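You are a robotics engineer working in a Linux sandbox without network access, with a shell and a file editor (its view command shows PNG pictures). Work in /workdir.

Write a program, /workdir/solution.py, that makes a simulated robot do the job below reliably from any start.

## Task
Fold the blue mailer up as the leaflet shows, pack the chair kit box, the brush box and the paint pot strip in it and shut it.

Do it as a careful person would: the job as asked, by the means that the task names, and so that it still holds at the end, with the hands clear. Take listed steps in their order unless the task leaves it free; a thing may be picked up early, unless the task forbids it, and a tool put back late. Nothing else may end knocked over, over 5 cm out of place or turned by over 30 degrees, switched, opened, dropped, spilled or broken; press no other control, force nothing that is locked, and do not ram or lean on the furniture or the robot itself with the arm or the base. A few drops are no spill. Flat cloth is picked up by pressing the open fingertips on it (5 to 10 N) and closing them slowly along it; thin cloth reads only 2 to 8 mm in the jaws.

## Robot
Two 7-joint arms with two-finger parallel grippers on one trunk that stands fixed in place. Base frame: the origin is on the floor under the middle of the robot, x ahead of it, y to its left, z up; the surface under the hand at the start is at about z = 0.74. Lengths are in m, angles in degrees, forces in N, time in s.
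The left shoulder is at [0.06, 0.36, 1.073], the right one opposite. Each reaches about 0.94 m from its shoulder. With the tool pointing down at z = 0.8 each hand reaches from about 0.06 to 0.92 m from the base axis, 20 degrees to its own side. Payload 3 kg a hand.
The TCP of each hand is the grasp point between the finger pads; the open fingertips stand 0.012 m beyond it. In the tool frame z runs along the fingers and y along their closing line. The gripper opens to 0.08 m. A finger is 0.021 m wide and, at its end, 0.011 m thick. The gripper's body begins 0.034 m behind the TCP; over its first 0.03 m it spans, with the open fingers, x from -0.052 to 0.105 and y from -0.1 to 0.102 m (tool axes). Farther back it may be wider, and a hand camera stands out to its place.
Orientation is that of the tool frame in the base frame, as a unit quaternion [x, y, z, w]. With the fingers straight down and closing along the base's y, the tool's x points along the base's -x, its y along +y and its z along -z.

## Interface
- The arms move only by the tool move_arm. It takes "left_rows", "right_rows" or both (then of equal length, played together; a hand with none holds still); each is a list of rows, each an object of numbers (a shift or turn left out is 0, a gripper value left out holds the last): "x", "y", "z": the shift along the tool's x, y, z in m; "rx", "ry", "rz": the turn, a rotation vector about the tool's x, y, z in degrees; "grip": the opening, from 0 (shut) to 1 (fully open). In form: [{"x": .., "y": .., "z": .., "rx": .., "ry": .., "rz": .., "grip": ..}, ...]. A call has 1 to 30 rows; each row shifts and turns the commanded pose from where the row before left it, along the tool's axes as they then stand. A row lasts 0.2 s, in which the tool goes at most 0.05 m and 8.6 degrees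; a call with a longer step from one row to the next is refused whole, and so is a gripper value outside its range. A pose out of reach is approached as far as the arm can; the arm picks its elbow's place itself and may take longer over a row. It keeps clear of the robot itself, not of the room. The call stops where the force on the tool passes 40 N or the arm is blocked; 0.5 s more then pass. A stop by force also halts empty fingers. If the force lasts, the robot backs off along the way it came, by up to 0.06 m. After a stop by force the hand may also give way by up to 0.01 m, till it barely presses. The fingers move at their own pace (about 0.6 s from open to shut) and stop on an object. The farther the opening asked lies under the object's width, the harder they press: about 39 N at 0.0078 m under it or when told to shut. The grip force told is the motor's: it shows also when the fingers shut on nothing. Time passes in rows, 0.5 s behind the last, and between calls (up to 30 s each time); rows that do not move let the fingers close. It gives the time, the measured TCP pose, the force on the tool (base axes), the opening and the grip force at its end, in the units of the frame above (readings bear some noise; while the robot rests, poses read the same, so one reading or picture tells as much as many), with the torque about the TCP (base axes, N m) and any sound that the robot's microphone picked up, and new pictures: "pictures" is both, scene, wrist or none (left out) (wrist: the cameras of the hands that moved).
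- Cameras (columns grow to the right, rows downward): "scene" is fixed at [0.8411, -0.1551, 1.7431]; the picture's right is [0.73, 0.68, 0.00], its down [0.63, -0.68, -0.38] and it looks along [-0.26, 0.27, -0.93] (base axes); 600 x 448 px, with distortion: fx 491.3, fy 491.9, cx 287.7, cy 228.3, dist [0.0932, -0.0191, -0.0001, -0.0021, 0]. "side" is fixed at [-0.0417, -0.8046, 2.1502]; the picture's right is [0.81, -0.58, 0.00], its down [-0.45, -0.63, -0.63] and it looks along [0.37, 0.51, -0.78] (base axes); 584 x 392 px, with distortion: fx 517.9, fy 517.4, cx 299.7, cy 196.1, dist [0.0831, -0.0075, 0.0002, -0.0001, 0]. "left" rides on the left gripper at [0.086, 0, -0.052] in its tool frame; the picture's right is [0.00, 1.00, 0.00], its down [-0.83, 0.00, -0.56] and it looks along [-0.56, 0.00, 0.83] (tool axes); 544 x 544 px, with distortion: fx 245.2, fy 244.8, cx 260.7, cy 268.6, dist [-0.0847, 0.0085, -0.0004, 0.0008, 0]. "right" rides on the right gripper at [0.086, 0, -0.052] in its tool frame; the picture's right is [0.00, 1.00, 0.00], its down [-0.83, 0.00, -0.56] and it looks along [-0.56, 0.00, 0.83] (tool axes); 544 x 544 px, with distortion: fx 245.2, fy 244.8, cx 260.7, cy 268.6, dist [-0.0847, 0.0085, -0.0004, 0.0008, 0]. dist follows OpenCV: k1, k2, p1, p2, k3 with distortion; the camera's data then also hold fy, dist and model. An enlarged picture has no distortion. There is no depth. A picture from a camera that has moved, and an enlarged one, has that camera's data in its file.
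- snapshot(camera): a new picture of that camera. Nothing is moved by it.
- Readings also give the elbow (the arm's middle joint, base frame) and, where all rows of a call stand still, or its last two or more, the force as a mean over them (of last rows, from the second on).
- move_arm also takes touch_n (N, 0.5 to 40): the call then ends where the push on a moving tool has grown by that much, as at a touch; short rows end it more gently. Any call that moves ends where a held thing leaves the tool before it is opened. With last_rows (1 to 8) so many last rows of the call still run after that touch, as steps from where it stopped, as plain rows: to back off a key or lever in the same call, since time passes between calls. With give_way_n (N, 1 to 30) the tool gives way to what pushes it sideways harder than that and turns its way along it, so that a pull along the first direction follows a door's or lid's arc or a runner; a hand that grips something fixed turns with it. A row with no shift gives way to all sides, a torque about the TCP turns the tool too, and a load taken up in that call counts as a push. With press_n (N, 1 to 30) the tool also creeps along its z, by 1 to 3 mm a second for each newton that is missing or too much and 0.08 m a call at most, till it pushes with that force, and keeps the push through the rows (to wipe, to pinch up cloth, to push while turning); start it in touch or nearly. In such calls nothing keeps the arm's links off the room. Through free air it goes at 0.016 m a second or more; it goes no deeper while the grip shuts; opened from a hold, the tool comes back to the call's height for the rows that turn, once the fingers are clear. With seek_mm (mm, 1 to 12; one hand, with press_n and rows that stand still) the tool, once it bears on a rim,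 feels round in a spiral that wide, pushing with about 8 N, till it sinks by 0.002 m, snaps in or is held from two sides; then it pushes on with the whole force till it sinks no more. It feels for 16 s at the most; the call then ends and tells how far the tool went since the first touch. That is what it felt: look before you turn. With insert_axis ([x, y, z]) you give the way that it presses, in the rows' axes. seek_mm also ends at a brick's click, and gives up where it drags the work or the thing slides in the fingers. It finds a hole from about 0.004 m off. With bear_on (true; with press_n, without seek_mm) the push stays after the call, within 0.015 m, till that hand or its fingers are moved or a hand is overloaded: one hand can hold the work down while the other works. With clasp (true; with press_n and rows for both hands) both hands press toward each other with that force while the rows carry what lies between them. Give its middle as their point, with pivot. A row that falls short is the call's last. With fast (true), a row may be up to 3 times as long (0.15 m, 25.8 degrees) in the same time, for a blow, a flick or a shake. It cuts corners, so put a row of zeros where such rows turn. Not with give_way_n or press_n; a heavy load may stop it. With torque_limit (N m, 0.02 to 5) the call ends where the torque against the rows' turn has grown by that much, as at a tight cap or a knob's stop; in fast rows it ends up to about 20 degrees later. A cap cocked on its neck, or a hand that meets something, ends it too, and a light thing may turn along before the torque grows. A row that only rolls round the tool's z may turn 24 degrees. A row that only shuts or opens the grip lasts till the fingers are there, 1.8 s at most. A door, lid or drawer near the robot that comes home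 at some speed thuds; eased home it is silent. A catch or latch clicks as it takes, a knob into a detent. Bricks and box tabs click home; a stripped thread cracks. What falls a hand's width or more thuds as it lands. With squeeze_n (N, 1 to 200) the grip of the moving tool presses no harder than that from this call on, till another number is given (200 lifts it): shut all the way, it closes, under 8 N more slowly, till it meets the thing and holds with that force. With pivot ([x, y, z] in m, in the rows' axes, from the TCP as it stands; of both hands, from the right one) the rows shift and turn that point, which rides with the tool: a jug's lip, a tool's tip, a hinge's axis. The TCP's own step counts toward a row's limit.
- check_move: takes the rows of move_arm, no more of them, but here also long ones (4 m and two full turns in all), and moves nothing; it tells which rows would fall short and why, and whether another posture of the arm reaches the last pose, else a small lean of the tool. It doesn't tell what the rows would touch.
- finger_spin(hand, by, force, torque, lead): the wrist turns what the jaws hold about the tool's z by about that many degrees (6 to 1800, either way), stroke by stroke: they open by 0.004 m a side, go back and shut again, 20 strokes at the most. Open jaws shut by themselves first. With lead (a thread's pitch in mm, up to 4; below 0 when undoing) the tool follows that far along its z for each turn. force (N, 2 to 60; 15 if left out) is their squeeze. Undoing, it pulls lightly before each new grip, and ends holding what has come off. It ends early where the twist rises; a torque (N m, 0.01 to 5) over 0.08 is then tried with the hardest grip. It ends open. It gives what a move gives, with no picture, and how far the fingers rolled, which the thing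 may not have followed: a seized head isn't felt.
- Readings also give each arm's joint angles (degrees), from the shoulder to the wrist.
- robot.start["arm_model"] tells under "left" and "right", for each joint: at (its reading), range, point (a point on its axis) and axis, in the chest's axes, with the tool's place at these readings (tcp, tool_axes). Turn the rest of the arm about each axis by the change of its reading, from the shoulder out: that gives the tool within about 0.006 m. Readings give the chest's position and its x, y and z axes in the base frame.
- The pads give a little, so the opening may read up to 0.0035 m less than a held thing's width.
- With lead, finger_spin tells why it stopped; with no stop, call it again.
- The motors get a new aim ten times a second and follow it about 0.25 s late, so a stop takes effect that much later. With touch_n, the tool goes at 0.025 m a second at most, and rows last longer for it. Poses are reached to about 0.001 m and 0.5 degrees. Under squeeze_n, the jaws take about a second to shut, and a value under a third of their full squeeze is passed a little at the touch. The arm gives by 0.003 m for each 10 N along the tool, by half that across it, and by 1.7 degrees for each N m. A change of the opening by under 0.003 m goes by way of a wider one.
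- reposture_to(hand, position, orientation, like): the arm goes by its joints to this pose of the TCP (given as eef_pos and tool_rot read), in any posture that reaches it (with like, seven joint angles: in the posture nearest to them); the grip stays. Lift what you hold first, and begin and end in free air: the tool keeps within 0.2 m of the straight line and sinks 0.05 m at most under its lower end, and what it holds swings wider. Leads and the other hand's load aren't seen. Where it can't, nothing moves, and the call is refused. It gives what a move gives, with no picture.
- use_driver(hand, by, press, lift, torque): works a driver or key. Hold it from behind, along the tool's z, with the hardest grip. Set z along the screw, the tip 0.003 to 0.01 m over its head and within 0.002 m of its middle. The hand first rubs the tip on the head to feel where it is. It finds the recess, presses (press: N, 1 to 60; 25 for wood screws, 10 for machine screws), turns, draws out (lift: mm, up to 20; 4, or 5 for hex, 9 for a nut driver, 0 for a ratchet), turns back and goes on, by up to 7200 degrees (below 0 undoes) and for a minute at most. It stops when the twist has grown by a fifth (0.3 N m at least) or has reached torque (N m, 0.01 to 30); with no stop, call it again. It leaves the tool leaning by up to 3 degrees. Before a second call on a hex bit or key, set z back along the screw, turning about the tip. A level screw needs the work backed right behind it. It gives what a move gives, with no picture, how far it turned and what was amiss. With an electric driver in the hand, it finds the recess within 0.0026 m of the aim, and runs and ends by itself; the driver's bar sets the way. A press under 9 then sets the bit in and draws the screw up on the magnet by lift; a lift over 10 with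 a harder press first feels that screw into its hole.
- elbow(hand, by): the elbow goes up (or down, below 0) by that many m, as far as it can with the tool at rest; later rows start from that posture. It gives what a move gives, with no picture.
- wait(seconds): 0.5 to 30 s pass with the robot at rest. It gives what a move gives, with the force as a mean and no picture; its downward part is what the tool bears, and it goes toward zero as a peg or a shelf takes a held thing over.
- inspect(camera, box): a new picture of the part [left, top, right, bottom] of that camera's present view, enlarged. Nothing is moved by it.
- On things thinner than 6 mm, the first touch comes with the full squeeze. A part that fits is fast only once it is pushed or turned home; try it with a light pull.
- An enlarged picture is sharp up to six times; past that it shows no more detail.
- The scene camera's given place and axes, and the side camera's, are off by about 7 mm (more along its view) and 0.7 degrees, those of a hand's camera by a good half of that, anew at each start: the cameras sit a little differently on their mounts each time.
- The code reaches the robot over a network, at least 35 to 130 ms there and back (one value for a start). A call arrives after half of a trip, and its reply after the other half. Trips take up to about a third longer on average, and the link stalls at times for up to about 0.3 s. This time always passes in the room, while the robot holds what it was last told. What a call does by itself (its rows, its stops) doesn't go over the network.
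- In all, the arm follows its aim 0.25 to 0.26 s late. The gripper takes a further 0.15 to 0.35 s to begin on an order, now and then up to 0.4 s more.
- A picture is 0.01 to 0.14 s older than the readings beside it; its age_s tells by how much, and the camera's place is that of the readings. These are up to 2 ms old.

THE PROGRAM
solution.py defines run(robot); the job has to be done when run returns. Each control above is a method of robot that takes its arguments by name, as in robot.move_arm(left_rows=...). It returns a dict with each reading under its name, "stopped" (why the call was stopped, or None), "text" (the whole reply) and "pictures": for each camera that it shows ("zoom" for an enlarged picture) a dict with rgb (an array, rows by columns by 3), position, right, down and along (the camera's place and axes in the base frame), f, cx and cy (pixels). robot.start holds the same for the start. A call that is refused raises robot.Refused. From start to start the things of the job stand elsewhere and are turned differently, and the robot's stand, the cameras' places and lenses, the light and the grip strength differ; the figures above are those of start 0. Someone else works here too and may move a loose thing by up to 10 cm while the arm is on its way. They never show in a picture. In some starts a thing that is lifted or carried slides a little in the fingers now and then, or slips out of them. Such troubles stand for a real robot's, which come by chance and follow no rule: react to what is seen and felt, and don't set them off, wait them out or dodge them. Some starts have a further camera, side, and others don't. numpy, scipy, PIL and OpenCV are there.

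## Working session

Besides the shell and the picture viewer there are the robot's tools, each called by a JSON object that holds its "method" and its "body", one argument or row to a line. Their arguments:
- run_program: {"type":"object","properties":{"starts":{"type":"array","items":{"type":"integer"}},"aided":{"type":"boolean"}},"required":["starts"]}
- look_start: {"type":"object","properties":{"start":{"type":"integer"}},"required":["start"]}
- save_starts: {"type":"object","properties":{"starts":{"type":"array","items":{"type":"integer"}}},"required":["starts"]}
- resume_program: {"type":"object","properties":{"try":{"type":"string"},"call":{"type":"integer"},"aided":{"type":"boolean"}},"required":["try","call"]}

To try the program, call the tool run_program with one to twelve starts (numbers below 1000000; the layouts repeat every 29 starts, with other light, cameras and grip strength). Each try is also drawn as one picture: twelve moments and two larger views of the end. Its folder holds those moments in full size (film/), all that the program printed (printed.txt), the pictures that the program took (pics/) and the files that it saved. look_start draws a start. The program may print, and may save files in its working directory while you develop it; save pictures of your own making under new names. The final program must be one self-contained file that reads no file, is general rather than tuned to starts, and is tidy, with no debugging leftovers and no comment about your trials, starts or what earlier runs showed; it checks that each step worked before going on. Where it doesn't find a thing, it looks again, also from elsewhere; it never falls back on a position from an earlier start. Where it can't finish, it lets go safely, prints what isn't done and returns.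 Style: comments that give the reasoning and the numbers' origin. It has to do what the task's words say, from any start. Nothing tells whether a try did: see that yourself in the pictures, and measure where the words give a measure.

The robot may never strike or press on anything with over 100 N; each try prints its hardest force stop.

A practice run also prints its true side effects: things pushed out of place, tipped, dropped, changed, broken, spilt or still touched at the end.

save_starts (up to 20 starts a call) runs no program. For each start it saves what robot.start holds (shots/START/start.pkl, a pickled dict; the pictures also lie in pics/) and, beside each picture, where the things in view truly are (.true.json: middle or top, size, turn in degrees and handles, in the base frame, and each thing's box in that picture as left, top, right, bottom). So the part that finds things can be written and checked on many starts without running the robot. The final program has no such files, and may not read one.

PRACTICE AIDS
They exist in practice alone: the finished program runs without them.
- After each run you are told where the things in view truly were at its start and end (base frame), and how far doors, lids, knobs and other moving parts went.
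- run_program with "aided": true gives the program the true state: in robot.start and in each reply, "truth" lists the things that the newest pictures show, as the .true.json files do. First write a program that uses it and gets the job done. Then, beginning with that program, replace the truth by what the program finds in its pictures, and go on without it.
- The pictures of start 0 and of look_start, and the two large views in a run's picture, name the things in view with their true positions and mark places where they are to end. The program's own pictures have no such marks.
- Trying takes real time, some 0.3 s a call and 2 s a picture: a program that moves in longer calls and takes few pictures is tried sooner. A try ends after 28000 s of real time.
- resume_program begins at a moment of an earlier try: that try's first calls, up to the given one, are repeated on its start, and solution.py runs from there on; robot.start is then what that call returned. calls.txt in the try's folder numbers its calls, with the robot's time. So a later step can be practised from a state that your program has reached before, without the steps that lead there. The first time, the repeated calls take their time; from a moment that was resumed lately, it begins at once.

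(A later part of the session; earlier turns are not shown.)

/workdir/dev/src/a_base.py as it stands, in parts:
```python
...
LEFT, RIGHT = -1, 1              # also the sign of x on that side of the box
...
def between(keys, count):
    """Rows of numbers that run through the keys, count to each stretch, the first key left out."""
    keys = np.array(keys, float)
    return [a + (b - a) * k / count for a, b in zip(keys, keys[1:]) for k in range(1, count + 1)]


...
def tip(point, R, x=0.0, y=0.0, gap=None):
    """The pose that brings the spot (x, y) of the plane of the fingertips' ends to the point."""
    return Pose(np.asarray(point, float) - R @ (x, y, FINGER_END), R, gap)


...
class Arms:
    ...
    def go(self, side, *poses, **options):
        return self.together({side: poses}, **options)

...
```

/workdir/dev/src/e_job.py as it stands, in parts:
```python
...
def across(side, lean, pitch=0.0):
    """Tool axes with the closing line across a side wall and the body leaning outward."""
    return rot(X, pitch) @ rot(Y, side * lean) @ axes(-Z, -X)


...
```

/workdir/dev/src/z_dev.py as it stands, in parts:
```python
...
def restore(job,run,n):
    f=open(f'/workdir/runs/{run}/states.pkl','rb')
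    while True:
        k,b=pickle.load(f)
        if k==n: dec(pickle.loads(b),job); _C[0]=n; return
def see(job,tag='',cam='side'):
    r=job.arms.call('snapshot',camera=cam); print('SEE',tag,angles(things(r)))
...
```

```bash
cd /workdir; sed -n 1,60p dev/ch.py; echo ...; sed -n 195,300p dev/ch.py
```

```text
OTHER={'left':'right','right':'left'}; SIDE={'left':-1,'right':1}
def cs(a): return np.cos(np.radians(a)),np.sin(np.radians(a))
GR={'right':dict(x=62,r=62,ob=0),'left':dict(x=55,r=57,ob=30)}
def hold(M,h,a,hy=-51.5,hz=1.5,wall=None,back=0):
    """pinch on the front wall; hinge at (hy,hz), tool plane at angle a, wall at angle wall"""
    s=SIDE[h]; c,n=cs(a if wall is None else wall); g=GR[h]
    R=M.R@rot(X,90-a)@rot(Y,s*g['ob'])@frame(-Z,-Y*s)
    return (M.P(s*g['x'],hy-g['r']*c,hz+g['r']*n)-back/1000*R[:,2],R)
def rest(M,h): return (M.P(SIDE[h]*260,-20,230),M.R@rot(Z,SIDE[h]*45)@frame(-Z,-X))
def park(b,M,h): b.go(h,rest(M,h))
def low(p,R):
    """pose whose lowest fingertip corner is at the height of p"""
    return tip(np.array(p)+Z*(0.0105*abs(R[2,0])+0.011*abs(R[2,1])),R)
def down(b,h): return [float(v) for v in b.cmd[h][1].T@-Z]
def pin(b,h,M,x,y,az,t,N):
    R=lean(M,az,t); b.go(h,low(M.P(x,y,110),R)+(0,),low(M.P(x,y,25),R)); b.go(h,low(M.P(x,y,8),R),step=0.01)
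    still(b,h,4,press_n=6,insert_axis=down(b,h)); still(b,h,5,press_n=N,insert_axis=down(b,h),bear_on=True)
    for k in range(2):
        F=b.F(h)*(1,1,0)
        if np.linalg.norm(F)<2: break
        p,R=b.cmd[h]; b.play({h:[(p+F/3500,R)]*3},press_n=N,insert_axis=down(b,h),bear_on=True)
    b.sync(h); b.show(h,'pin',M)
def unpin(b,M,h):
    p,R=b.cmd[h]; b.go(h,(p+0.02*Z,R),(p+M.R@X*SIDE[h]*0.08+0.14*Z,R),rest(M,h))
def seat(b,M,h,N=5,a=90):
    still(b,h,10,press_n=N,insert_axis=down(b,h),bear_on=True); b.sync(h); b.show(h,'seat',M)
    GR[h]['r']=(M.loc(b.pose(h)[0])[2]*1000-1.5)/cs(a)[1]
def lidpt(B,L,v,n=0):
    """(y,z) of the point v along the lid and n off its inner face"""
    c,s=cs(B+L); return 51.5+67.1*cs(B)[0]+v*c-n*s,1.5+67.1*cs(B)[1]+v*s+n*c
def tuckpose(M,h,B,L,T=0,x=60,u=48,e=None):
    y,z=lidpt(B,L,99.5); c,s=cs(B+L+T)
    return (M.P(SIDE[h]*x,y+u*c,z+u*s),M.R@rot(X,(B+L+T if e is None else e)-90)@M.R.T@lean(M,90-90*SIDE[h],90))
def take_tuck(b,M,h,st,B,L,T,e):
    b.go(h,tuckpose(M,h,B+25,L-10,T,x=190,e=e+10)+(1,),tuckpose(M,h,B+3,L,T,x=130,e=e),tuckpose(M,h,B+3,L,T,e=e),step=0.03); st('at tuck')
    b.setgrip(h,0); b.show(h,'tuck',M); st('tuck pinched')
def drop_tuck(b,M,h):
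    b.setgrip(h,0.8); p,R=b.cmd[h]; b.go(h,(p-0.1*R[:,2],R),(p-0.14*R[:,2]+0.08*Z,R),rest(M,h))
def slide(b,M,N,h,a=80):
    b.go(h,hold(M,h,a,hz=3),hold(N,h,a,hz=3),hold(N,h,a,hz=1),step=0.015); return N
def work(M,h,t,p=0):
    """closing line across the side wall, body leaning t outward and p to the front"""
    return M.R@rot(X,p)@rot(Y,SIDE[h]*t)@frame(-Z,-X)
def face(M,h,x,y,z,R,off):
    """pose with the fingertip point that lies off (mm) inboard of the tool's axis at (x outward,y,z)"""
    return tip(M.P(SIDE[h]*x,y,z),R,np.array([0,SIDE[h]*off/1000,0.012]))
def overfold_front(b,M,st,N=(8,16,24)):
    h='right'; pin(b,'left',M,-140,-10,180,30,25)
    b.play({h:[hold(M,h,a,hz=0.5) for a in np.linspace(76,64,3)]}); b.setgrip(h,0.45)
    p,R=b.cmd[h]; R1=work(M,h,12)
    def at(a,k=0):
        c,s=cs(a); return tip(M.P(42,-51.5-54*c-(1.5+k)*s,1.5+54*s-(1.5+k)*c),R1,np.array([-0.0105,0,0.012]))
    b.go(h,(p-0.05*R[:,2],R),tip(M.P(42,-125,100),R1)+(0,),tip(M.P(42,-125,35),R1)); st('before')
    b.go(h,at(90),step=0.01); b.play({h:[at(a) for a in np.linspace(97,138,7)]})
    ax=[float(v) for v in R1.T@M.R@np.array([0,0.3,-0.954])]
    for n in N: still(b,h,5,press_n=n,insert_axis=ax)
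    b.show(h,n,M); st(n)
    b.play({h:[at(a) for a in np.linspace(135,90,7)]}); b.go(h,tip(M.P(42,-85,50),R1),tip(M.P(42,-85,100),R1),step=0.015); st('over')
    grab(b,M,h); unpin(b,M,'left'); st('repinched')
def grab(b,M,h,N=10,a=86):
...
    swing(b,M,h,(138,-100,40),(112,-95,88)); b.show(h,'',M); st('tuck 92')
    swing(b,M,h,(112,-95,88),(70,-45,48)); drop_tuck(b,M,h); st('creased')
def crease_back(b,M,st,B0=50): take_tuck(b,M,'left',st,B0-3,0,0,B0); strut(b,M,st,B0)
def ear(b,M,h,e,st,B=(90,90),top=171,zmin=38,rho=33,t=20,p=0,g=44):
    R=work(M,h,t,p)
    def on(x,y,z): return face(M,h,x,e*y,z,R,g/2+5.5)
    def at(a,up=0):
        c,s=cs(a); C,S=cs(np.interp(a,(90,top),B)); d=np.interp(a,(50,95),(57,28)); n=rho*s-1.5*c
        u=unit([s,c*S]); k=5.5*abs(u[0])+10.5*abs(u[1])
        return on(85+rho*c+1.5*s+k*u[0],51.5+d*C-n*S+k*u[1],max(zmin,1.5+28*S+(n if a>90 else 0)*C)+up)
    y=51.5+64*cs(B[0])[0]+26
    b.go(h,on(165,y,130)+(g/80,),on(165,y,zmin+4)); b.go(h,on(120,y,zmin+4),at(0),step=0.012)
    b.play({h:[at(a) for a in np.linspace(10,top,17)]}); b.show(h,'ear',M); st('ear held')
    b.play({h:[at(a) for a in np.arange(top-15,60,-15)]}); b.go(h,at(66,55),step=0.025); st('ear')
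def tipped(y,z,f):
    c,s=cs(f); return 51.5-(51.5-y)*c+z*s,(51.5-y)*s+z*c
def raise_side(b,M,h,st,F=30,kappa=0,t=50):
    o=OTHER[h]; R=lean(M,90-90*SIDE[h],t)
    def on(x,y,z): return tip(M.P(SIDE[h]*x,y,z),R,np.array([0.0105,0,0.012]))
    def lift(a,f,r=108):
        y,z=tipped(np.interp(a,(30,70),(-27,-1)),r*cs(a)[1],f); return on(88+r*cs(a)[0],y-11,z)
    holder=lambda f: hold(M,o,90+kappa*f,*tipped(-51.5,1.0,f))
    p=on(202,tipped(-27,0,F)[0]-11,19)[0]
    b.go(h,(p-0.1*R[:,2]+0.03*Z,R,0),(p-0.06*R[:,2],R))
    b.play({o:[holder(f) for f in np.linspace(0,F,8)]}); b.go(h,(p,R),step=0.012); st('under')
    b.play({h:b.line(b.cmd[h],lift(0,F,112),n=3)+[lift(a,F) for a in np.linspace(5,30,6)]}); st('ramp')
    K=list(zip(np.linspace(33,55,8),np.linspace(F*.9,0,8)))
    b.play({h:[lift(a,f) for a,f in K],o:[holder(f) for a,f in K]}); lean_on(b,M,o); st('lowered')
    b.play({h:[lift(a,0,104) for a in np.linspace(61,97,7)]}); st('upright')
    b.go(h,on(60,-12,94),on(50,-12,80),step=0.008); st('over')
    b.go(h,on(70,-12,105),on(130,-12,112),on(190,-12,110),on(210,-12,150),step=0.02); st('raised')
def stage(k,b,st,where,item,xc=0.54):
    L,R='left','right'; M=where()
    if k==0:
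        M=page(b,M,st); crease_back(b,M,st); M=slide(b,M,Fr([max(xc,M.c[0]),M.c[1],0.74],-90),R)
    if k==1: overfold_front(b,M,st)
    if k==2: ear(b,M,L,1,st,B=(62,46),zmin=28); ear(b,M,L,-1,st); raise_side(b,M,L,st)
    if k==3:
        letgo(b,M,R); st('free'); M=where(); take_tuck(b,M,R,st,54,-47,45,55); swing(b,M,R,(57,-47,45),(60,-47,80),(97,-35,80)); st('back up')
        M=where(); roll(b,M,L,st); swing(b,M,R,(97,-35,80),(86,-42,45)); drop_tuck(b,M,R); st('left done')
    if k==4: grab(b,M,L); M=where(); ear(b,M,R,1,st,B=(87,84),p=10); ear(b,M,R,-1,st); raise_side(b,M,R,st,26,1)
    if k==5: roll(b,M,R,st)
    if k==6: wing(b,M,R,st,lam=45); letgo(b,M,L); M=where(); grab(b,M,R); wing(b,M,L,st,lam=30); letgo(b,M,R)
    if k==7:
        side_pin(b,M,L)
        for i,(n,w) in enumerate(ITEM.items()): pack(b,where(),st,n,w,i,item)
    if k==8: shut(b,M,R,st); side_unpin(b,M,L); st('end')
def insist(b,paths,**k):
    for i in range(3):
        if not b.play(paths,**k)['stopped']: return
def roll(b,M,h,st,y=-4):
    at=lambda *a: straddle(M,h,*a,y=y)
    b.go(h,at(200,140,40,56),at(*ROLL[0]))
    for k0,k1 in((0,5),(5,10)):
        b.play({h:[at(*(ROLL[k]+(ROLL[k+1]-ROLL[k])*u)) for k in range(k0,k1) for u in np.linspace(0.25,1,4)]}); st(f'down {k1}')
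    for N in (6,15): still(b,h,5,press_n=N)
    b.show(h,'',M); st(N); z=M.loc(b.pose(h)[0])[2]*1000-12
    for g in (27,21,15,10): insist(b,{h:[at(90.2,z+4,0,g)]*3}); b.show(h,'',M); st(g)
    insist(b,{h:[at(90.2,z+4,0,9.6)[:2]+(0,)]*3}); b.show(h,'',M); st('shut')
    insist(b,{h:[at(90.2,z+4,0,9.6)[:2]+(0,)]*4},squeeze_n=5); b.show(h,'',M); st('eased')
    for N in (6,15,28): still(b,h,5,press_n=N); b.show(h,'',M); st(N)
    b.setgrip(h,0.35,squeeze_n=200); b.go(h,at(99,110,0,28)); st('rolled')
def seat_top(b,M,h,st):
    R=work(M,h,0); b.go(h,tip(M.P(SIDE[h]*85,0,110),R)+(0,)); b.setgrip(h,0); b.go(h,tip(M.P(SIDE[h]*85,0,78),R),step=0.01)
    for N in (5,15,28): still(b,h,6,press_n=N)
    b.show(h,'',M); st('seated')
    b.go(h,tip(M.P(SIDE[h]*85,0,120),R),rest(M,h))
def jump(b,h,pose,like):
    r=b.call('reposture_to',hand=h,position=[float(v) for v in pose[0]],orientation=[float(v) for v in Rot.from_matrix(pose[1]).as_quat()],like=like); b.sync(h)
    if extra(r): print('  ',extra(r)[:300])
```

```bash
cd /workdir; grep -n -E "def straddle|^ROLL" -A3 dev/ch.py; ls runs/054* runs/052* runs/053*; grep -v "^  " runs/054_*/printed.txt | cut -c1-220 | head -70
```

```text
70:ROLL=np.array([(200,85,40,56),(165,55,42,56),(135,32,45,56),(113,44,45,54),(100,50,45,54),(90,52,45,54),(90,52,35,50),(90,50,25,44),(90,45,15,38),(90.5,36,4,36),(91,29,0,33)],float)
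71:def straddle(M,h,x,z,t,g,y=-3): return face(M,h,x,y,z,work(M,h,t),-g/2)+(g/80,)
72-def side_pin(b,M,h,y=-22,N=22,x=85.5):
73-    R=lean(M,90-90*SIDE[h],82); at=lambda x,z: tip(M.P(SIDE[h]*x,y,z),R,np.array([-0.0105,0,0.012]))
74-    b.go(h,at(x+70,120)+(0,),at(x,95)); b.go(h,at(x,74),step=0.01)
runs/052_start25:
calls.txt
film.png
log.txt
printed.txt
solution.py

runs/053_start25:
calls.txt
film.png
log.txt
printed.txt
solution.py

runs/054_start25:
calls.txt
film.png
log.txt
printed.txt
solution.py
```

```bash
cd /workdir; tail -32 runs/065_start54/log.txt | cut -c1-260; tail -12 runs/065_start54/calls.txt | cut -c1-200; ls runs/065_start54
```

```text
#98 look R[139.5,-20.1,295.5] F[1,0,0] g79.7 q[10,3,26,125,11,38,-35]
LOOK 9 fit_box: BW=49 FW=90 LFE=-7 RBE=80 RFE=84 | 553 131 -90.0
#100 raise_side R[264.5,-26.5,59.0] F[0,0,0] g0.0 q[-1,28,17,131,81,41,30]
#101 raise_side L[-58.0,-38.1,108.7] F[1,1,-1] g2.7 q[37,15,-20,139,66,37,-131]
#102 raise_side R[197.6,0.1,86.1] F[3,1,0] g0.0 q[4,30,19,124,80,37,39]
#103 raise_side L[-59.1,-50.8,58.5] F[0,1,1] g2.7 q[35,22,-17,138,76,36,-140] R[166.0,-21.4,89.7] F[1,0,-1] g0.0 q[6,29,22,126,84,34,38]
#104 bear_down L[-59.5,-50.8,56.7] F[0,0,3] g2.7 q[34,22,-17,138,77,36,-141]
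#105 bear_down L[-59.5,-50.7,56.7] F[-1,-2,10] g2.7 q[34,22,-17,138,77,36,-141]
#106 raise_side R[91.3,-12.7,103.9] F[1,-1,1] g0.0 q[12,32,24,118,83,30,45]
#107 raise_side R[65.4,-11.5,81.2] F[0,0,3] g0.0 q[14,38,24,113,84,27,44]
#108 raise_side R[226.1,-11.1,149.4] F[0,0,-1] g0.0 q[1,18,19,131,76,42,45]
#109 raise_side R[240.4,-20.1,230.5] F[0,1,0] g0.0 q[5,3,19,134,37,38,-5]
#110 make_room L[-58.3,-52.6,58.0] F[0,1,1] g2.7 q[35,22,-17,138,75,35,-139]
#111 make_room L[-58.6,-51.0,58.2] F[0,0,0] g2.7 q[36,20,-15,140,79,34,-141]
#112 bear_down L[-58.8,-50.6,56.6] F[1,-1,5] g2.7 q[36,21,-15,140,79,34,-141]
#113 bear_down L[-58.7,-50.3,56.6] F[-1,1,7] g2.7 q[36,21,-15,140,79,33,-141]
#114 let_go L[-58.0,-58.5,56.6] F[0,0,0] g2.7 q[36,19,-13,142,91,29,-154]
#115 let_go L[-58.0,-58.5,56.7] F[0,0,0] g31.7 q[36,19,-13,142,92,29,-154]
#116 let_go L[-140.6,-23.0,294.0] F[0,0,1] g31.7 q[21,-16,-11,145,16,41,-64]
#117 look L[-141.1,-22.1,294.9] F[0,0,0] g79.8 q[21,-16,-11,145,16,42,-64] R[140.5,-21.6,295.4] F[0,0,1] g79.8 q[11,-1,24,130,14,36,-38]
LOOK 10 fit_box: LFE=-7 RBE=80 RFE=84 RIW=18 ROW=41 RWT=34 | 535 117 -90.0
#120 take_tuck L[-150.3,206.1,162.4] F[0,0,1] g79.8 q[-5,55,-8,81,87,101,73]
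#121 take_tuck L[-62.1,227.0,95.1] F[-1,-1,-1] g79.8 q[1,66,-4,72,92,94,73]
#122 take_tuck L[-61.6,226.9,95.8] F[0,0,1] g2.1 q[1,66,-4,72,92,94,73]
#123 swing L[-59.9,51.9,184.5] F[0,0,1] g2.1 q[3,31,-6,121,89,94,-24]
#124 lock_first_side R[140.7,-21.3,295.4] F[1,0,0] g79.8 q[11,-1,24,130,14,36,-38]
LOOK 11 fit_box: BW=91 FW=82 LFE=-7 L=-32 RBE=87 RIW=18 TF=82 | 525 116 -90.0
#126 roll_side R[94.7,-1.4,89.5] F[22,-9,30] g53.4 q[10,32,27,122,78,22,-40]
#127 roll_side R[95.3,-1.2,90.7] F[2,-1,4] g53.8 q[11,31,27,122,76,22,-39]
  !! stopped in row 2 (right hand): the force on the tool passed its limit at 41 N (the readings are from after the stop); the commanded pose is now the measured one
FAIL Trouble('stopped in row 2 (right hand): the force on the tool passed its limit at 41 N (the readings are from after the stop); the commanded pose is now the measured one') [('work', 1453), ('lock_first_side', 1294), ('roll_side', 1262), ('go', 221), ('tog
END BW=92 FW=81 L=-34 RBE=88 RFE=84 RIW=14 ROW=58 RWT=85 TF=85 | 526 129 -90.0 tilt 2
117 228.6 s move_arm
118 228.7 s snapshot
119 228.7 s snapshot
120 235.6 s move_arm
121 237.3 s move_arm
122 238.6 s move_arm
123 244.0 s move_arm
124 244.7 s move_arm
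125 244.8 s snapshot
126 251.4 s move_arm
127 252.4 s move_arm
128 252.4 s snapshot
calls.txt
err.npy
film
film.png
log.txt
look001_look_down.pkl
look002_look_round.pkl
look003_look_round.pkl
look004_blank_still_at.pkl
look005_look_round.pkl
look006_fit_box.pkl
look007_fit_box.pkl
look008_fit_box.pkl
look009_fit_box.pkl
look010_fit_box.pkl
look011_fit_box.pkl
pics
printed.txt
solution.py
states.pkl
```

```bash
cd /workdir; cut -c1-230 runs/054_start25/log.txt | head -90; echo; cut -c1-230 runs/052_start25/log.txt | tail -50
```

```text
#6 grab l p=[-57.  -51.6  58.5] err=[ 0.5 -0.2 -0.3] F=[-0.1 -2.1  9. ] T=0.10 gap=2.9 q=[12, 20, 8, 140, 72, 27, -138]
#10 ear r p=[87.  33.9 38.9] err=[ 2.6 -2.5 -0.9] F=[ 0.3 -1.3  0.4] T=0.05 gap=44.4 q=[9, 45, 24, 115, -24, 7, 46]
   [11] ear held: BW=83 FW=90 LFE=89 LIW=93 LOW=90 LWT=86 RBE=159 RFE=-8 RLW=-2 ROW=0 RWT=0 | [0.544, 0.119, 0.741] yaw -90.0 tilt 0
   [14] ear: FW=90 LBE=89 LFE=90 LIW=93 LOW=90 LWT=86 RBE=82 RFE=-8 RLW=-2 ROW=0 RWT=0 | [0.544, 0.119, 0.742] yaw -90.0 tilt 0
#17 ear r p=[ 85.1 -33.1  40.3] err=[0.8 0.7 0.4] F=[1.  1.3 0. ] T=0.08 gap=44.5 q=[3, 42, 33, 123, -18, 12, 44]
   [18] ear held: FW=90 LBE=89 LFE=90 LIW=93 LOW=90 LWT=86 RBE=82 RFE=172 RIW=0 ROW=0 RWT=0 | [0.544, 0.119, 0.742] yaw -90.0 tilt 0
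   [21] ear: FW=90 LBE=89 LFE=90 LIW=93 LOW=90 LWT=86 RBE=82 RFE=89 RIW=0 ROW=0 RWT=0 | [0.544, 0.119, 0.742] yaw -90.0 tilt 0
   [25] under: BW=83 FW=91 LBE=90 LFE=90 LIW=93 LOW=90 LWT=86 RFE=88 RIW=-5 ROW=5 RWT=-5 | [0.553, 0.124, 0.764] yaw -90.0 tilt 24
   [27] ramp: BW=83 FW=91 LBE=90 LFE=90 LIW=93 LOW=90 LWT=86 RFE=88 RIW=-26 ROW=52 RWT=-14 | [0.55, 0.121, 0.763] yaw -91.0 tilt 25
#29 grab l p=[-58.7 -50.7  57.8] err=[-0.7  0.8 -0.2] F=[-1.1 -0.2  9.3] T=0.24 gap=2.9 q=[10, 20, 10, 140, 70, 27, -136]
   [30] lowered: FW=91 LBE=90 LFE=90 LIW=93 LOW=90 LWT=86 RBE=82 RFE=88 RIW=-4 ROW=55 RWT=3 | [0.545, 0.119, 0.742] yaw -90.0 tilt 0
   [32] upright: FW=91 LBE=90 LFE=90 LIW=93 LOW=90 LWT=86 RBE=90 RFE=90 RIW=11 ROW=90 RWT=10 | [0.545, 0.119, 0.742] yaw -90.0 tilt 0
   [34] over: FW=91 LBE=90 LFE=90 LIW=93 LOW=90 LWT=86 RBE=90 RFE=90 RIW=15 ROW=90 RWT=88 | [0.545, 0.12, 0.741] yaw -89.0 tilt 0
   [36] raised: BW=83 FW=91 LBE=90 LFE=90 LIW=93 LLW=1 LOW=90 LWT=86 RFE=89 RIW=2 RWT=43 | [0.545, 0.12, 0.742] yaw -90.0 tilt 0
   [40] down 5: FW=90 LBE=90 LFE=90 LIW=93 LOW=90 LWT=86 RBE=89 RFE=89 RIW=5 ROW=89 RWT=59 | [0.545, 0.12, 0.741] yaw -90.0 tilt 0
   [42] down 10: FW=90 LBE=89 LFE=90 LIW=93 LOW=90 LWT=86 RBE=90 RFE=90 RIW=62 ROW=90 RWT=89 | [0.545, 0.119, 0.741] yaw -90.0 tilt 0
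#44  r p=[74.8 -3.7 35.2] err=[-0.7 -0.2  0.3] F=[ 1.2 -2.5 14.3] T=0.09 gap=33.3 q=[27, 41, 13, 107, -16, 33, 50]
   [45] 15: FW=90 LBE=89 LFE=90 LIW=93 LOW=90 LWT=86 RBE=91 RFE=90 RIW=65 ROW=90 RWT=89 | [0.545, 0.119, 0.741] yaw -90.0 tilt 0
#46  r p=[77.5 -5.4 36.7] err=[ 0.8 -1.4 -2.5] F=[0.6 1.1 0. ] T=0.07 gap=27.3 q=[27, 40, 13, 108, -15, 34, 50]
   [47] 27: FW=90 LBE=89 LFE=89 LIW=93 LOW=90 LWT=86 RBE=89 RFE=89 RIW=69 ROW=89 RWT=90 | [0.545, 0.119, 0.742] yaw -90.0 tilt 0
   stopped in row 3 (right hand): the held thing left the tool; the commanded pose is now the measured one
#49  r p=[79.2 -4.3 38.5] err=[-0.5 -0.3 -0.7] F=[ 1.5  0.2 -0.6] T=0.11 gap=21.6 q=[27, 40, 13, 108, -15, 34, 50]
   [50] 21: FW=90 LBE=89 LFE=90 LIW=93 LOW=90 LWT=86 RBE=90 RFE=90 RIW=82 ROW=90 RWT=82 | [0.546, 0.119, 0.742] yaw -90.0 tilt 0
#51  r p=[82.4 -4.9 39.4] err=[-0.3 -0.9  0.2] F=[1.4 1.1 0. ] T=0.11 gap=16.7 q=[27, 40, 13, 109, -15, 32, 49]
   [52] 15: FW=90 LBE=89 LFE=89 LIW=93 LOW=90 LWT=86 RBE=90 RFE=90 RIW=94 ROW=90 RWT=76 | [0.546, 0.119, 0.742] yaw -90.0 tilt 0
#53  r p=[85.3 -4.2 40. ] err=[ 0.1 -0.2  0.8] F=[ 1.8 -2.8  2.1] T=0.15 gap=10.1 q=[26, 40, 13, 109, -15, 33, 49]
   [54] 10: FW=90 LBE=89 LFE=89 LIW=93 LOW=90 LWT=86 RBE=90 RFE=90 RIW=110 ROW=90 RWT=69 | [0.546, 0.119, 0.741] yaw -90.0 tilt 0
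#55  r p=[85.7 -3.9 40. ] err=[0.3 0.1 0.8] F=[ 3.  -3.   2.6] T=0.14 gap=9.0 q=[26, 40, 13, 109, -15, 33, 49]
   [56] shut: FW=90 LBE=89 LFE=89 LIW=93 LOW=90 LWT=86 RBE=90 RFE=90 RIW=111 ROW=90 RWT=69 | [0.546, 0.119, 0.741] yaw -90.0 tilt 0
#57  r p=[85.7 -3.8 39.9] err=[0.3 0.2 0.7] F=[ 3.5 -1.8  3.1] T=0.09 gap=9.2 q=[26, 40, 13, 109, -15, 33, 49]
   [58] eased: FW=90 LBE=89 LFE=89 LIW=93 LOW=90 LWT=86 RBE=90 RFE=90 RIW=111 ROW=90 RWT=69 | [0.546, 0.119, 0.741] yaw -90.0 tilt 0
#59  r p=[85.5 -3.4 39.1] err=[ 0.1  0.6 -0.1] F=[ 3.3 -3.5  5.8] T=0.06 gap=9.5 q=[27, 40, 13, 109, -15, 33, 49]
   [60] 6: FW=90 LBE=89 LFE=89 LIW=93 LOW=90 LWT=86 RBE=90 RFE=90 RIW=105 ROW=90 RWT=76 | [0.546, 0.119, 0.741] yaw -90.0 tilt 0
   heard: click
#61  r p=[85.2 -2.7 35.1] err=[ 0.2  0.2 -2.3] F=[ 5.6 -3.6 14.2] T=0.21 gap=9.6 q=[27, 40, 12, 109, -15, 33, 49]
   [62] 15: FW=90 LBE=89 LFE=89 LIW=93 LOW=90 LWT=86 RBE=90 RFE=90 RIW=98 ROW=90 RWT=83 | [0.546, 0.119, 0.741] yaw -90.0 tilt 0
#63  r p=[85.2 -2.2 34.5] err=[ 0.8 -0.   3.7] F=[ 9.2 -8.1 27.8] T=0.15 gap=9.8 q=[27, 40, 12, 109, -16, 32, 50]
   [64] 28: FW=90 LBE=89 LFE=89 LIW=93 LOW=90 LWT=86 RBE=90 RFE=90 RIW=91 ROW=90 RWT=89 | [0.546, 0.119, 0.741] yaw -90.0 tilt 0
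   [67] rolled: FW=90 LBE=89 LFE=89 LIW=93 LOW=90 LWT=86 RBE=89 RFE=89 RIW=91 ROW=90 RWT=89 | [0.546, 0.119, 0.742] yaw -90.0 tilt 0

STAGE 2 93
#4 ear l p=[-84.9  54.4  28.9] err=[ 0.1 -0.6 -1. ] F=[-1.9 -0.9  0.8] T=0.02 gap=43.9 q=[8, 34, 6, 122, 40, 26, -24]
   [5] ear held: BW=49 FW=90 LBE=162 LFE=-8 LIW=0 LLW=1 LOW=0 LWT=1 RFE=-8 ROW=1 RWT=0 | [0.554, 0.126, 0.741] yaw -92.0 tilt 0
   [8] ear: FW=90 LBE=83 LFE=-8 LIW=0 LLW=1 LOW=0 LWT=1 RBE=-1 RFE=-8 ROW=1 RWT=0 | [0.553, 0.127, 0.741] yaw -91.0 tilt 0
#11 ear l p=[-84.6 -33.5  40.6] err=[-0.3  0.3  0.7] F=[0.1 1.5 1.4] T=0.06 gap=44.2 q=[8, 24, 9, 138, 50, 20, -32]
   [12] ear held: BW=48 FW=90 LBE=83 LIW=0 LOW=0 LWT=1 RBE=-1 RFE=-8 RIW=0 ROW=1 RWT=0 | [0.553, 0.127, 0.741] yaw -90.0 tilt 0
   [15] ear: BW=48 FW=90 LBE=83 LFE=88 LIW=0 LOW=0 LWT=1 RBE=-1 RFE=-8 ROW=1 RWT=0 | [0.553, 0.127, 0.742] yaw -90.0 tilt 0
   [19] under: BW=56 FW=65 LFE=88 LIW=-1 LOW=2 LWT=-1 RBE=-1 RFE=-8 RIW=0 ROW=0 RWT=0 | [0.561, 0.122, 0.767] yaw -90.0 tilt 25
   [21] ramp: BW=56 FW=68 LBE=83 LFE=88 LIW=14 LOW=20 LWT=18 RBE=-1 RFE=-8 ROW=0 RWT=0 | [0.561, 0.122, 0.768] yaw -90.0 tilt 23
#23 grab r p=[ 58.5 -50.9  58.3] err=[0.5 0.6 0.3] F=[ 1.8 -1.6 10.1] T=0.05 gap=2.8 q=[-7, 50, 43, 122, -31, 6, -38]
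   [24] lowered: BW=56 FW=90 LBE=83 LFE=88 LIW=6 LOW=47 LWT=14 RBE=-1 RFE=-8 ROW=0 RWT=0 | [0.553, 0.126, 0.741] yaw -90.0 tilt 0
   [26] upright: BW=56 FW=90 LBE=90 LFE=90 LIW=6 LOW=90 LWT=14 RBE=-1 RFE=-8 ROW=0 RWT=0 | [0.553, 0.126, 0.741] yaw -90.0 tilt 0
   [28] over: BW=56 FW=90 LBE=85 LIW=39 LLW=1 LOW=83 LWT=73 RBE=-1 RFE=-8 ROW=0 RWT=0 | [0.553, 0.126, 0.741] yaw -90.0 tilt 0
   [30] raised: BW=56 FW=90 LFE=88 LIW=16 LOW=45 LWT=35 RBE=-1 RFE=-8 RIW=0 ROW=0 RWT=0 | [0.553, 0.126, 0.741] yaw -90.0 tilt 0
STAGE 3 123
   [35] free: FW=83 LBE=82 LFE=88 LIW=16 LLW=1 LOW=45 LWT=35 RFE=-8 RIW=0 ROW=0 RWT=0 | [0.552, 0.126, 0.741] yaw -90.0 tilt 0
   [38] at tuck: BW=56 LBE=82 LFE=88 LIW=16 LLW=1 LOW=45 LWT=35 L=-50 RBE=-1 RLW=0 TF=40 | [0.552, 0.126, 0.741] yaw -90.0 tilt 0
#39 tuck r p=[ 58.  213.6 114.4] err=[ 0.1 -0.   0.1] F=[-0.1 -0.2  0.3] T=0.03 gap=2.5 q=[-4, 82, 46, 58, 58, 55, 88]
   [40] tuck pinched: BW=59 LBE=82 LFE=88 LIW=16 LLW=1 LOW=45 LWT=35 L=-49 RBE=-1 RLW=0 TF=46 | [0.55, 0.127, 0.743] yaw -90.0 tilt 1
   [42] back up: BW=79 LBE=82 LFE=88 LIW=16 LLW=1 LOW=44 LWT=35 L=-38 RBE=-1 RLW=0 TF=43 | [0.523, 0.124, 0.746] yaw -90.0 tilt 5
   [47] down 1: BW=79 FW=82 LBE=82 LFE=88 LIW=32 LLW=1 LOW=50 LWT=79 L=-34 RBE=-1 TF=40 | [0.523, 0.122, 0.745] yaw -89.0 tilt 3
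   [51] down 4: BW=79 FW=82 LBE=89 LFE=89 LIW=21 LLW=1 LOW=87 LWT=52 L=-33 RBE=-1 TF=40 | [0.523, 0.122, 0.745] yaw -89.0 tilt 3
   [55] down 7: BW=80 FW=82 LBE=89 LIW=41 LLW=1 LOW=88 LWT=82 L=-31 RBE=-1 RFE=-8 TF=38 | [0.525, 0.121, 0.744] yaw -89.0 tilt 2
   [58] down 9: BW=81 FW=82 LBE=89 LIW=75 LLW=1 LOW=89 LWT=78 L=-30 RBE=-1 RFE=-8 TF=37 | [0.528, 0.123, 0.743] yaw -90.0 tilt 1
#60  l p=[-74.1  -6.3  34.5] err=[ 0.2  1.1 -1.4] F=[ 1.   0.2 16.2] T=0.41 gap=32.9 q=[37, 26, -14, 138, 20, 18, 5]
   [61] 15: BW=81 FW=82 LBE=89 LIW=72 LLW=1 LOW=89 LWT=83 L=-27 RBE=-1 RFE=-8 TF=35 | [0.528, 0.123, 0.742] yaw -90.0 tilt 0
#62  l p=[-75.7  -6.   34.9] err=[1.  0.3 5.3] F=[-0.1 -0.7 15. ] T=0.17 gap=27.5 q=[37, 26, -14, 138, 20, 18, 5]
   [63] 27: BW=82 FW=82 LBE=89 LIW=77 LLW=1 LOW=89 LWT=84 L=-28 RBE=-1 RFE=-8 TF=35 | [0.529, 0.122, 0.742] yaw -90.0 tilt 1
#64  l p=[-78.6  -5.8  34.9] err=[1.1 0.1 4.5] F=[ 3.1  1.9 11.2] T=0.16 gap=21.9 q=[36, 26, -14, 138, 20, 18, 4]
   [65] 21: BW=82 FW=82 LBE=89 LIW=81 LLW=1 LOW=89 LWT=85 L=-28 RBE=-1 RFE=-8 TF=36 | [0.528, 0.122, 0.742] yaw -90.0 tilt 1
#66  l p=[-80.8  -5.7  35. ] err=[1.4 0.4 3.5] F=[ 6.   0.7 13.9] T=0.21 gap=19.5 q=[35, 26, -14, 138, 21, 18, 3]
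   [67] 16: BW=82 FW=82 LBE=89 LIW=86 LLW=1 LOW=89 LWT=82 L=-28 RBE=-1 RFE=-8 TF=35 | [0.529, 0.124, 0.742] yaw -90.0 tilt 0
#68  l p=[-83.   -5.6  34.8] err=[1.7 0.2 4. ] F=[ 7.2  2.8 14.8] T=0.08 gap=18.5 q=[35, 26, -13, 138, 21, 18, 3]
   [69] 11: BW=82 FW=82 LBE=89 LIW=88 LLW=1 LOW=89 LWT=80 L=-28 RBE=-1 RFE=-8 TF=35 | [0.529, 0.126, 0.742] yaw -90.0 tilt 0
   [72] rolled: BW=82 FW=82 LBE=89 LIW=101 LLW=1 LOW=89 LWT=72 L=-31 RBE=-1 RFE=-8 TF=37 | [0.528, 0.123, 0.743] yaw -90.0 tilt 1
#78  l p=[-81.5   2.   83.3] err=[2.1 0.5 3.5] F=[ 1.9 -4.7 29.9] T=0.25 gap=0.0 q=[38, 18, -18, 139, 16, 24, 7]
   [79] seated: BW=82 FW=82 LBE=92 LIW=73 LLW=1 LOW=50 LWT=45 L=-28 RBE=-1 RFE=-8 TF=35 | [0.528, 0.123, 0.742] yaw -90.0 tilt 1
   [84] left done: LBE=83 LFE=88 LIW=56 LLW=1 LOW=48 LWT=48 RBE=-1 RFE=-8 RIW=0 RLW=0 RWT=0 | [0.51, 0.121, 0.741] yaw -92.0 tilt 0
```

```bash
cd /workdir; cut -c1-230 runs/053_start25/log.txt | head -60
```

```text
#1  r p=[ 61.7  51.  185.7] err=[ 1.7 -1.2  0.2] F=[0.2 0.3 1.3] T=0.05 gap=2.8 q=[-31, 72, 69, 109, 63, 30, -18]
   [2] back up: BW=90 LBE=85 LFE=88 LIW=15 LLW=1 LOW=44 LWT=37 L=-30 RBE=-1 RLW=-1 TF=82 | [0.541, 0.121, 0.741] yaw -90.0 tilt 0
   [6] down 5: BW=90 FW=82 LBE=90 LFE=90 LIW=17 LLW=1 LOW=90 LWT=44 L=-30 RLW=-1 TF=82 | [0.541, 0.121, 0.741] yaw -90.0 tilt 0
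   [8] down 10: BW=90 FW=83 LBE=90 LFE=89 LIW=64 LLW=1 LOW=90 LWT=88 L=-30 RLW=-1 TF=82 | [0.541, 0.121, 0.741] yaw -90.0 tilt 0
#10  l p=[-74.6  -3.8  35.2] err=[-0.1  0.5 -0.9] F=[ 0.6 -3.7 15.8] T=0.14 gap=33.3 q=[37, 28, -15, 134, 20, 20, 5]
   [11] 15: BW=90 FW=83 LBE=89 LFE=90 LIW=64 LLW=1 LOW=90 LWT=89 L=-30 RLW=-1 TF=82 | [0.541, 0.121, 0.741] yaw -90.0 tilt 0
#12  l p=[-76.8  -5.1  38. ] err=[-0.1 -1.1 -1.2] F=[-2.2 -0.1 -2.1] T=0.13 gap=26.5 q=[36, 27, -15, 134, 20, 21, 4]
   [13] 27: BW=90 FW=83 LBE=90 LFE=90 LIW=70 LLW=1 LOW=90 LWT=89 L=-30 RLW=-1 TF=82 | [0.54, 0.121, 0.742] yaw -90.0 tilt 0
#14  l p=[-80.2  -5.5  39. ] err=[-0.5 -1.5 -0.2] F=[-0.5  0.1  1.2] T=0.05 gap=21.4 q=[36, 27, -15, 135, 20, 20, 4]
   [15] 21: BW=89 FW=83 LBE=89 LFE=90 LIW=76 LLW=1 LOW=89 LWT=89 L=-30 RLW=-1 TF=82 | [0.54, 0.122, 0.742] yaw -90.0 tilt 0
#16  l p=[-82.1  -3.8  39.8] err=[0.6 0.2 0.6] F=[ 0.5 -0.3  2.4] T=0.22 gap=16.7 q=[36, 27, -15, 135, 19, 21, 4]
   [17] 15: BW=89 FW=83 LBE=90 LFE=90 LIW=94 LLW=1 LOW=90 LWT=76 L=-30 RLW=-1 TF=82 | [0.541, 0.122, 0.741] yaw -90.0 tilt 0
   stopped in row 3 (left hand): the held thing left the tool; the commanded pose is now the measured one
#19  l p=[-85.2  -4.3  38.8] err=[-0.  -0.3 -0.4] F=[-0.9  0.2  0.5] T=0.02 gap=10.5 q=[36, 27, -15, 135, 20, 20, 4]
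   [20] 10: BW=90 FW=83 LBE=90 LFE=90 LIW=109 LLW=1 LOW=90 LWT=69 L=-30 RLW=-1 TF=82 | [0.542, 0.122, 0.741] yaw -90.0 tilt 0
#21  l p=[-85.5  -4.3  38.8] err=[-0.1 -0.3 -0.4] F=[-0.1 -0.7  0. ] T=0.02 gap=8.9 q=[36, 27, -15, 135, 20, 20, 4]
   [22] shut: BW=90 FW=83 LBE=90 LFE=90 LIW=111 LLW=1 LOW=90 LWT=69 L=-30 RLW=-1 TF=82 | [0.542, 0.121, 0.741] yaw -90.0 tilt 0
#23  l p=[-85.3  -3.6  39.1] err=[ 0.1  0.4 -0.1] F=[-2.1 -1.3  0.2] T=0.05 gap=9.3 q=[36, 27, -15, 135, 19, 21, 4]
   [24] eased: BW=90 FW=83 LBE=90 LFE=90 LIW=111 LLW=1 LOW=90 LWT=70 L=-29 RLW=-1 TF=82 | [0.542, 0.121, 0.742] yaw -90.0 tilt 0
#25  l p=[-85.3  -3.3  37.3] err=[ 0.   0.3 -1.8] F=[-3.6 -2.6  6.3] T=0.08 gap=9.2 q=[36, 27, -15, 135, 20, 20, 4]
   [26] 6: BW=90 FW=83 LBE=90 LFE=90 LIW=103 LLW=1 LOW=90 LWT=77 L=-30 RLW=-1 TF=82 | [0.542, 0.121, 0.741] yaw -90.0 tilt 0
   heard: click
#27  l p=[-85.1  -2.1  35.2] err=[-0.3  0.8 -0.2] F=[-3.2 -1.2 12.4] T=0.08 gap=9.3 q=[36, 28, -15, 134, 20, 20, 4]
   [28] 15: BW=90 FW=83 LBE=90 LFE=90 LIW=98 LLW=1 LOW=90 LWT=82 L=-30 RLW=-1 TF=82 | [0.543, 0.121, 0.741] yaw -90.0 tilt 0
#29  l p=[-85.   -1.6  34.4] err=[-0.4  0.3  2.9] F=[-2.6 -7.5 30.2] T=0.08 gap=9.3 q=[35, 28, -15, 134, 20, 20, 4]
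   [30] 28: BW=90 FW=83 LBE=90 LFE=90 LIW=93 LLW=1 LOW=90 LWT=88 L=-29 RLW=-1 TF=81 | [0.543, 0.121, 0.741] yaw -90.0 tilt 0
   [33] rolled: BW=91 FW=83 LBE=90 LFE=89 LIW=94 LLW=1 LOW=90 LWT=86 L=-30 RLW=-1 TF=82 | [0.543, 0.122, 0.741] yaw -90.0 tilt 0
   [37] left done: BW=91 FW=83 LBE=90 LFE=89 LIW=94 LLW=1 LOW=90 LWT=86 L=-49 RLW=-1 TF=47 | [0.545, 0.119, 0.741] yaw -90.0 tilt 0
```

```bash
cd /workdir; cat > dev/src/m.py <<'E'
def MAIN(job):
    restore(job,'065_start54',125)
    arms=job.arms; side=RIGHT
    see(job,'start')
    def straddle(x, z, lean, gap):       # (x, z) is the end of the outer pad
        return tip((side * x, -4, z), across(side, lean), y=-side * gap / 2, gap=gap)
    keys = [(200, 85, 40, 56), (165, 55, 42, 56), (135, 32, 45, 56), (113, 44, 45, 54), (100, 50, 45, 54),
                (90, 52, 45, 54), (90, 52, 35, 50), (90, 50, 25, 44), (90, 45, 15, 38), (90.5, 36, 4, 36), (91, 29, 0, 33)]
    arms.go(side, straddle(200, 140, 40, 56), straddle(*keys[0])); see(job,'0')
    for k in range(1,6):
        B=between(keys[k-1:k+1],4)
        for h in (0,2):
            arms.go(side,*[straddle(*key) for key in B[h:h+2]]); see(job,(k,h)); 
        see(job,k,'scene')
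E
dev/build truth m.py
```

```text
(no output)
```

{"method": "resume_program", "body": {
  "try": "065_start54",
  "call": 125,
  "aided": true
}}

```text
start 54: the program ran to its end; ended at 258 s after 27 calls; force stops 1, the hardest at 43 N; side effects: mailer flap is still touched; mailer right roll is still touched; picture: runs/066_start54/film.png
truly, at the start (base frame, m): blue mailer middle [0.596, 0.073, 0.741], turned -99.0 degrees; chair kit box middle [0.525, -0.408, 0.76], turned -6.0 degrees; blue mailer inside top [0.6, 0.073, 0.743], turned -99.0 degrees; brush box middle [0.534, -0.324, 0.76], turned -6.0 degrees; paint pot strip middle [0.542, -0.249, 0.76], turned -6.0 degrees; blue mailer front wall middle [0.512, 0.086, 0.741], turned to 0.0 degrees (shut 90.0, open 0.0); blue mailer right front ear middle [0.497, -0.021, 0.741], turned to -0.0 degrees (shut 90.0, open 0.0); blue mailer right outer wall middle [0.578, -0.047, 0.741], turned to -0.0 degrees (shut 90.0, open 0.0); packing board middle [0.534, -0.324, 0.746], turned -6.0 degrees; blue mailer right wall top middle [0.572, -0.084, 0.741], turned to -0.0 degrees (shut 90.0, open 0.0); blue mailer left front ear middle [0.529, 0.192, 0.741], turned to -0.0 degrees (shut 90.0, open 0.0); blue mailer right inner wall middle [0.567, -0.119, 0.741], turned to -0.0 degrees (shut 90.0, open 0.0); blue mailer back wall middle [0.68, 0.061, 0.741], turned to -0.0 degrees (shut 90.0, open 0.0); blue mailer right back ear middle [0.662, -0.045, 0.741], turned to 0.0 degrees (shut 90.0, open 0.0); blue mailer left outer wall middle [0.614, 0.194, 0.741], turned to -0.0 degrees (shut 90.0, open 0.0); blue mailer left wall top middle [0.619, 0.231, 0.741], turned to -0.0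 degrees (shut 90.0, open 0.0)
truly, at the end (base frame, m): blue mailer middle [0.528, 0.128, 0.744], turned -90.0 degrees; chair kit box middle [0.525, -0.408, 0.76], turned -6.0 degrees; blue mailer inside top [0.532, 0.128, 0.745], turned -90.0 degrees; brush box middle [0.534, -0.324, 0.76], turned -6.0 degrees; paint pot strip middle [0.542, -0.249, 0.76], turned -6.0 degrees; blue mailer right inner wall middle [0.529, 0.04, 0.815], turned to 11.2 degrees (shut 90.0, open 0.0); blue mailer right wall top middle [0.529, 0.007, 0.8], turned to 87.1 degrees (shut 90.0, open 0.0); blue mailer right outer wall middle [0.529, 0.022, 0.77], turned to 59.0 degrees (shut 90.0, open 0.0); blue mailer tuck flap middle [0.605, 0.124, 0.915], turned to 83.1 degrees (shut 90.0, open 0.0); blue mailer right front ear middle [0.495, 0.04, 0.776], turned to 84.1 degrees (shut 90.0, open 0.0); blue mailer right back ear middle [0.557, 0.042, 0.773], turned to 87.9 degrees (shut 90.0, open 0.0); blue mailer right lid wing middle [0.604, 0.024, 0.85], turned to -1.3 degrees (shut 90.0, open 0.0); blue mailer left lid wing middle [0.603, 0.227, 0.856], turned to -0.1 degrees (shut 90.0, open 0.0); blue mailer lid middle [0.603, 0.126, 0.854], turned to -31.9 degrees (shut 90.0, open 0.0); blue mailer front wall middle [0.472, 0.127, 0.777], turned to 81.5 degrees (shut 90.0, open 0.0); blue mailer back wall middle [0.579, 0.128, 0.777], turned to 91.5 degrees (shut 90.0, open 0.0)
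truly, parts that move: blue mailer front wall turns from 90 (shut) to 0 (open) degrees: 0 at the start, -13.5 to 147.7 on the way, 81.5 at the end; blue mailer right front ear turns from 90 (shut) to 0 (open) degrees: -0 at the start, -22.9 to 99.4 on the way, 84.1 at the end; blue mailer right outer wall turns from 90 (shut) to 0 (open) degrees: -0 at the start, -0.1 to 88.1 on the way, 59 at the end; blue mailer right wall top turns from 90 (shut) to 0 (open) degrees: -0 at the start, -0 to 112.8 on the way, 87.1 at the end; blue mailer left front ear turns from 90 (shut) to 0 (open) degrees: -0 at the start, -22.9 to 1.1 on the way, -7.5 at the end; blue mailer right inner wall turns from 90 (shut) to 0 (open) degrees: -0 at the start, -0 to 36.6 on the way, 11.2 at the end; blue mailer back wall turns from 90 (shut) to 0 (open) degrees: -0 at the start, -0 to 134.2 on the way, 91.5 at the end; blue mailer right back ear turns from 90 (shut) to 0 (open) degrees: 0 at the start, -0.1 to 88.2 on the way, 87.9 at the end
```

```bash
cd /workdir; cut -c1-230 runs/066_start54/log.txt; ls runs/066_start54/pics | tail
```

```text
SEE start BW=92 FW=82 LFE=-8 L=-31 RBE=87 RIW=15 TF=81 | 527 115 -90.0
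#127  R[186.2,-5.0,112.8] F[0,0,1] g56.0 q[4,21,23,132,72,29,-40]
SEE 0 BW=92 L=-32 RBE=88 RFE=83 RIW=15 ROW=40 RWT=35 TF=82 | 527 115 -90.0
#129  R[169.7,-3.8,97.8] F[1,-1,1] g56.0 q[5,25,24,130,74,27,-42]
SEE (1, 0) BW=92 L=-32 RBE=87 RFE=83 RIW=20 ROW=34 RWT=47 TF=82 | 527 115 -90.0
#131  R[152.9,-3.9,82.8] F[1,1,1] g56.2 q[6,28,26,127,77,26,-44]
SEE (1, 2) BW=92 L=-32 RBE=87 RFE=83 RIW=27 ROW=26 RWT=65 TF=82 | 527 115 -90.0
SEE 1 BW=92 L=-32 RBE=87 RFE=83 RIW=27 ROW=26 RWT=65 TF=82 | 527 115 -90.0
#134  R[136.8,-3.7,71.9] F[0,1,2] g56.2 q[6,31,26,125,80,25,-47]
SEE (2, 0) BW=92 FW=82 L=-32 RBE=87 RFE=83 RIW=31 ROW=28 RWT=75 TF=82 | 527 115 -90.0
#136  R[128.5,-2.9,61.1] F[11,-4,6] g56.6 q[6,34,27,123,81,24,-49]
SEE (2, 2) BW=93 FW=82 L=-33 RBE=87 RFE=83 RIW=15 ROW=22 RWT=111 TF=82 | 528 122 -90.0
SEE 2 BW=93 FW=82 L=-33 RBE=87 RFE=83 RIW=15 ROW=22 RWT=112 TF=83 | 528 122 -90.0
#139  R[119.7,-2.4,68.9] F[14,-2,8] g55.2 q[7,33,27,123,81,24,-47]
SEE (3, 0) BW=93 FW=82 L=-34 RBE=87 RFE=91 RIW=9 ROW=31 RWT=111 TF=84 | 528 126 -90.0 tilt 2
#141  R[111.8,-2.1,76.4] F[19,-7,16] g55.1 q[8,32,27,122,79,24,-44]
SEE (3, 2) BW=93 FW=82 L=-34 RBE=88 RFE=97 RIW=4 ROW=40 RWT=113 TF=84 | 528 127 -90.0 tilt 2
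SEE 3 BW=93 FW=82 L=-34 RBE=88 RFE=97 RIW=4 ROW=40 RWT=113 TF=84 | 528 127 -90.0 tilt 2
#144  R[106.4,-1.8,81.4] F[22,-6,22] g55.2 q[9,32,27,122,79,23,-43]
SEE (4, 0) BW=93 FW=82 L=-34 RBE=88 RFE=98 RIW=5 ROW=46 RWT=109 TF=84 | 528 128 -90.0 tilt 2
#146  R[100.2,-1.8,86.4] F[22,-7,26] g54.5 q[10,32,27,122,78,22,-41]
SEE (4, 2) BW=93 FW=82 L=-34 RBE=88 RFE=98 RIW=6 ROW=53 RWT=105 TF=84 | 528 128 -90.0 tilt 2
SEE 4 BW=93 FW=82 L=-34 RBE=88 RFE=98 RIW=6 ROW=53 RWT=105 TF=84 | 528 128 -90.0 tilt 2
#149  R[96.1,-1.5,88.7] F[23,-9,29] g54.6 q[10,32,27,122,78,22,-40]
SEE (5, 0) BW=93 FW=82 L=-33 RBE=88 RFE=99 RIW=5 ROW=57 RWT=104 TF=84 | 529 128 -90.0 tilt 2
#151  R[93.0,-1.4,92.4] F[4,-1,5] g54.7 q[11,31,27,122,76,22,-38]
  !! stopped in row 2 (right hand): the force on the tool passed its limit at 43 N (the readings are from after the stop); the commanded pose is now the measured one
FAIL Trouble('stopped in row 2 (right hand): the force on the tool passed its limit at 43 N (the readings are from after the stop); the commanded pose is now the measured one') [('go', 221), ('together', 213)]
END BW=92 FW=82 L=-32 RBE=88 RFE=84 RIW=11 ROW=59 RWT=87 TF=83 | 528 128 -90.0 tilt 2
175_side.json
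175_side.png
177_side.json
177_side.png
178_scene.json
178_scene.png
180_side.json
180_side.png
182_scene.json
182_scene.png
```

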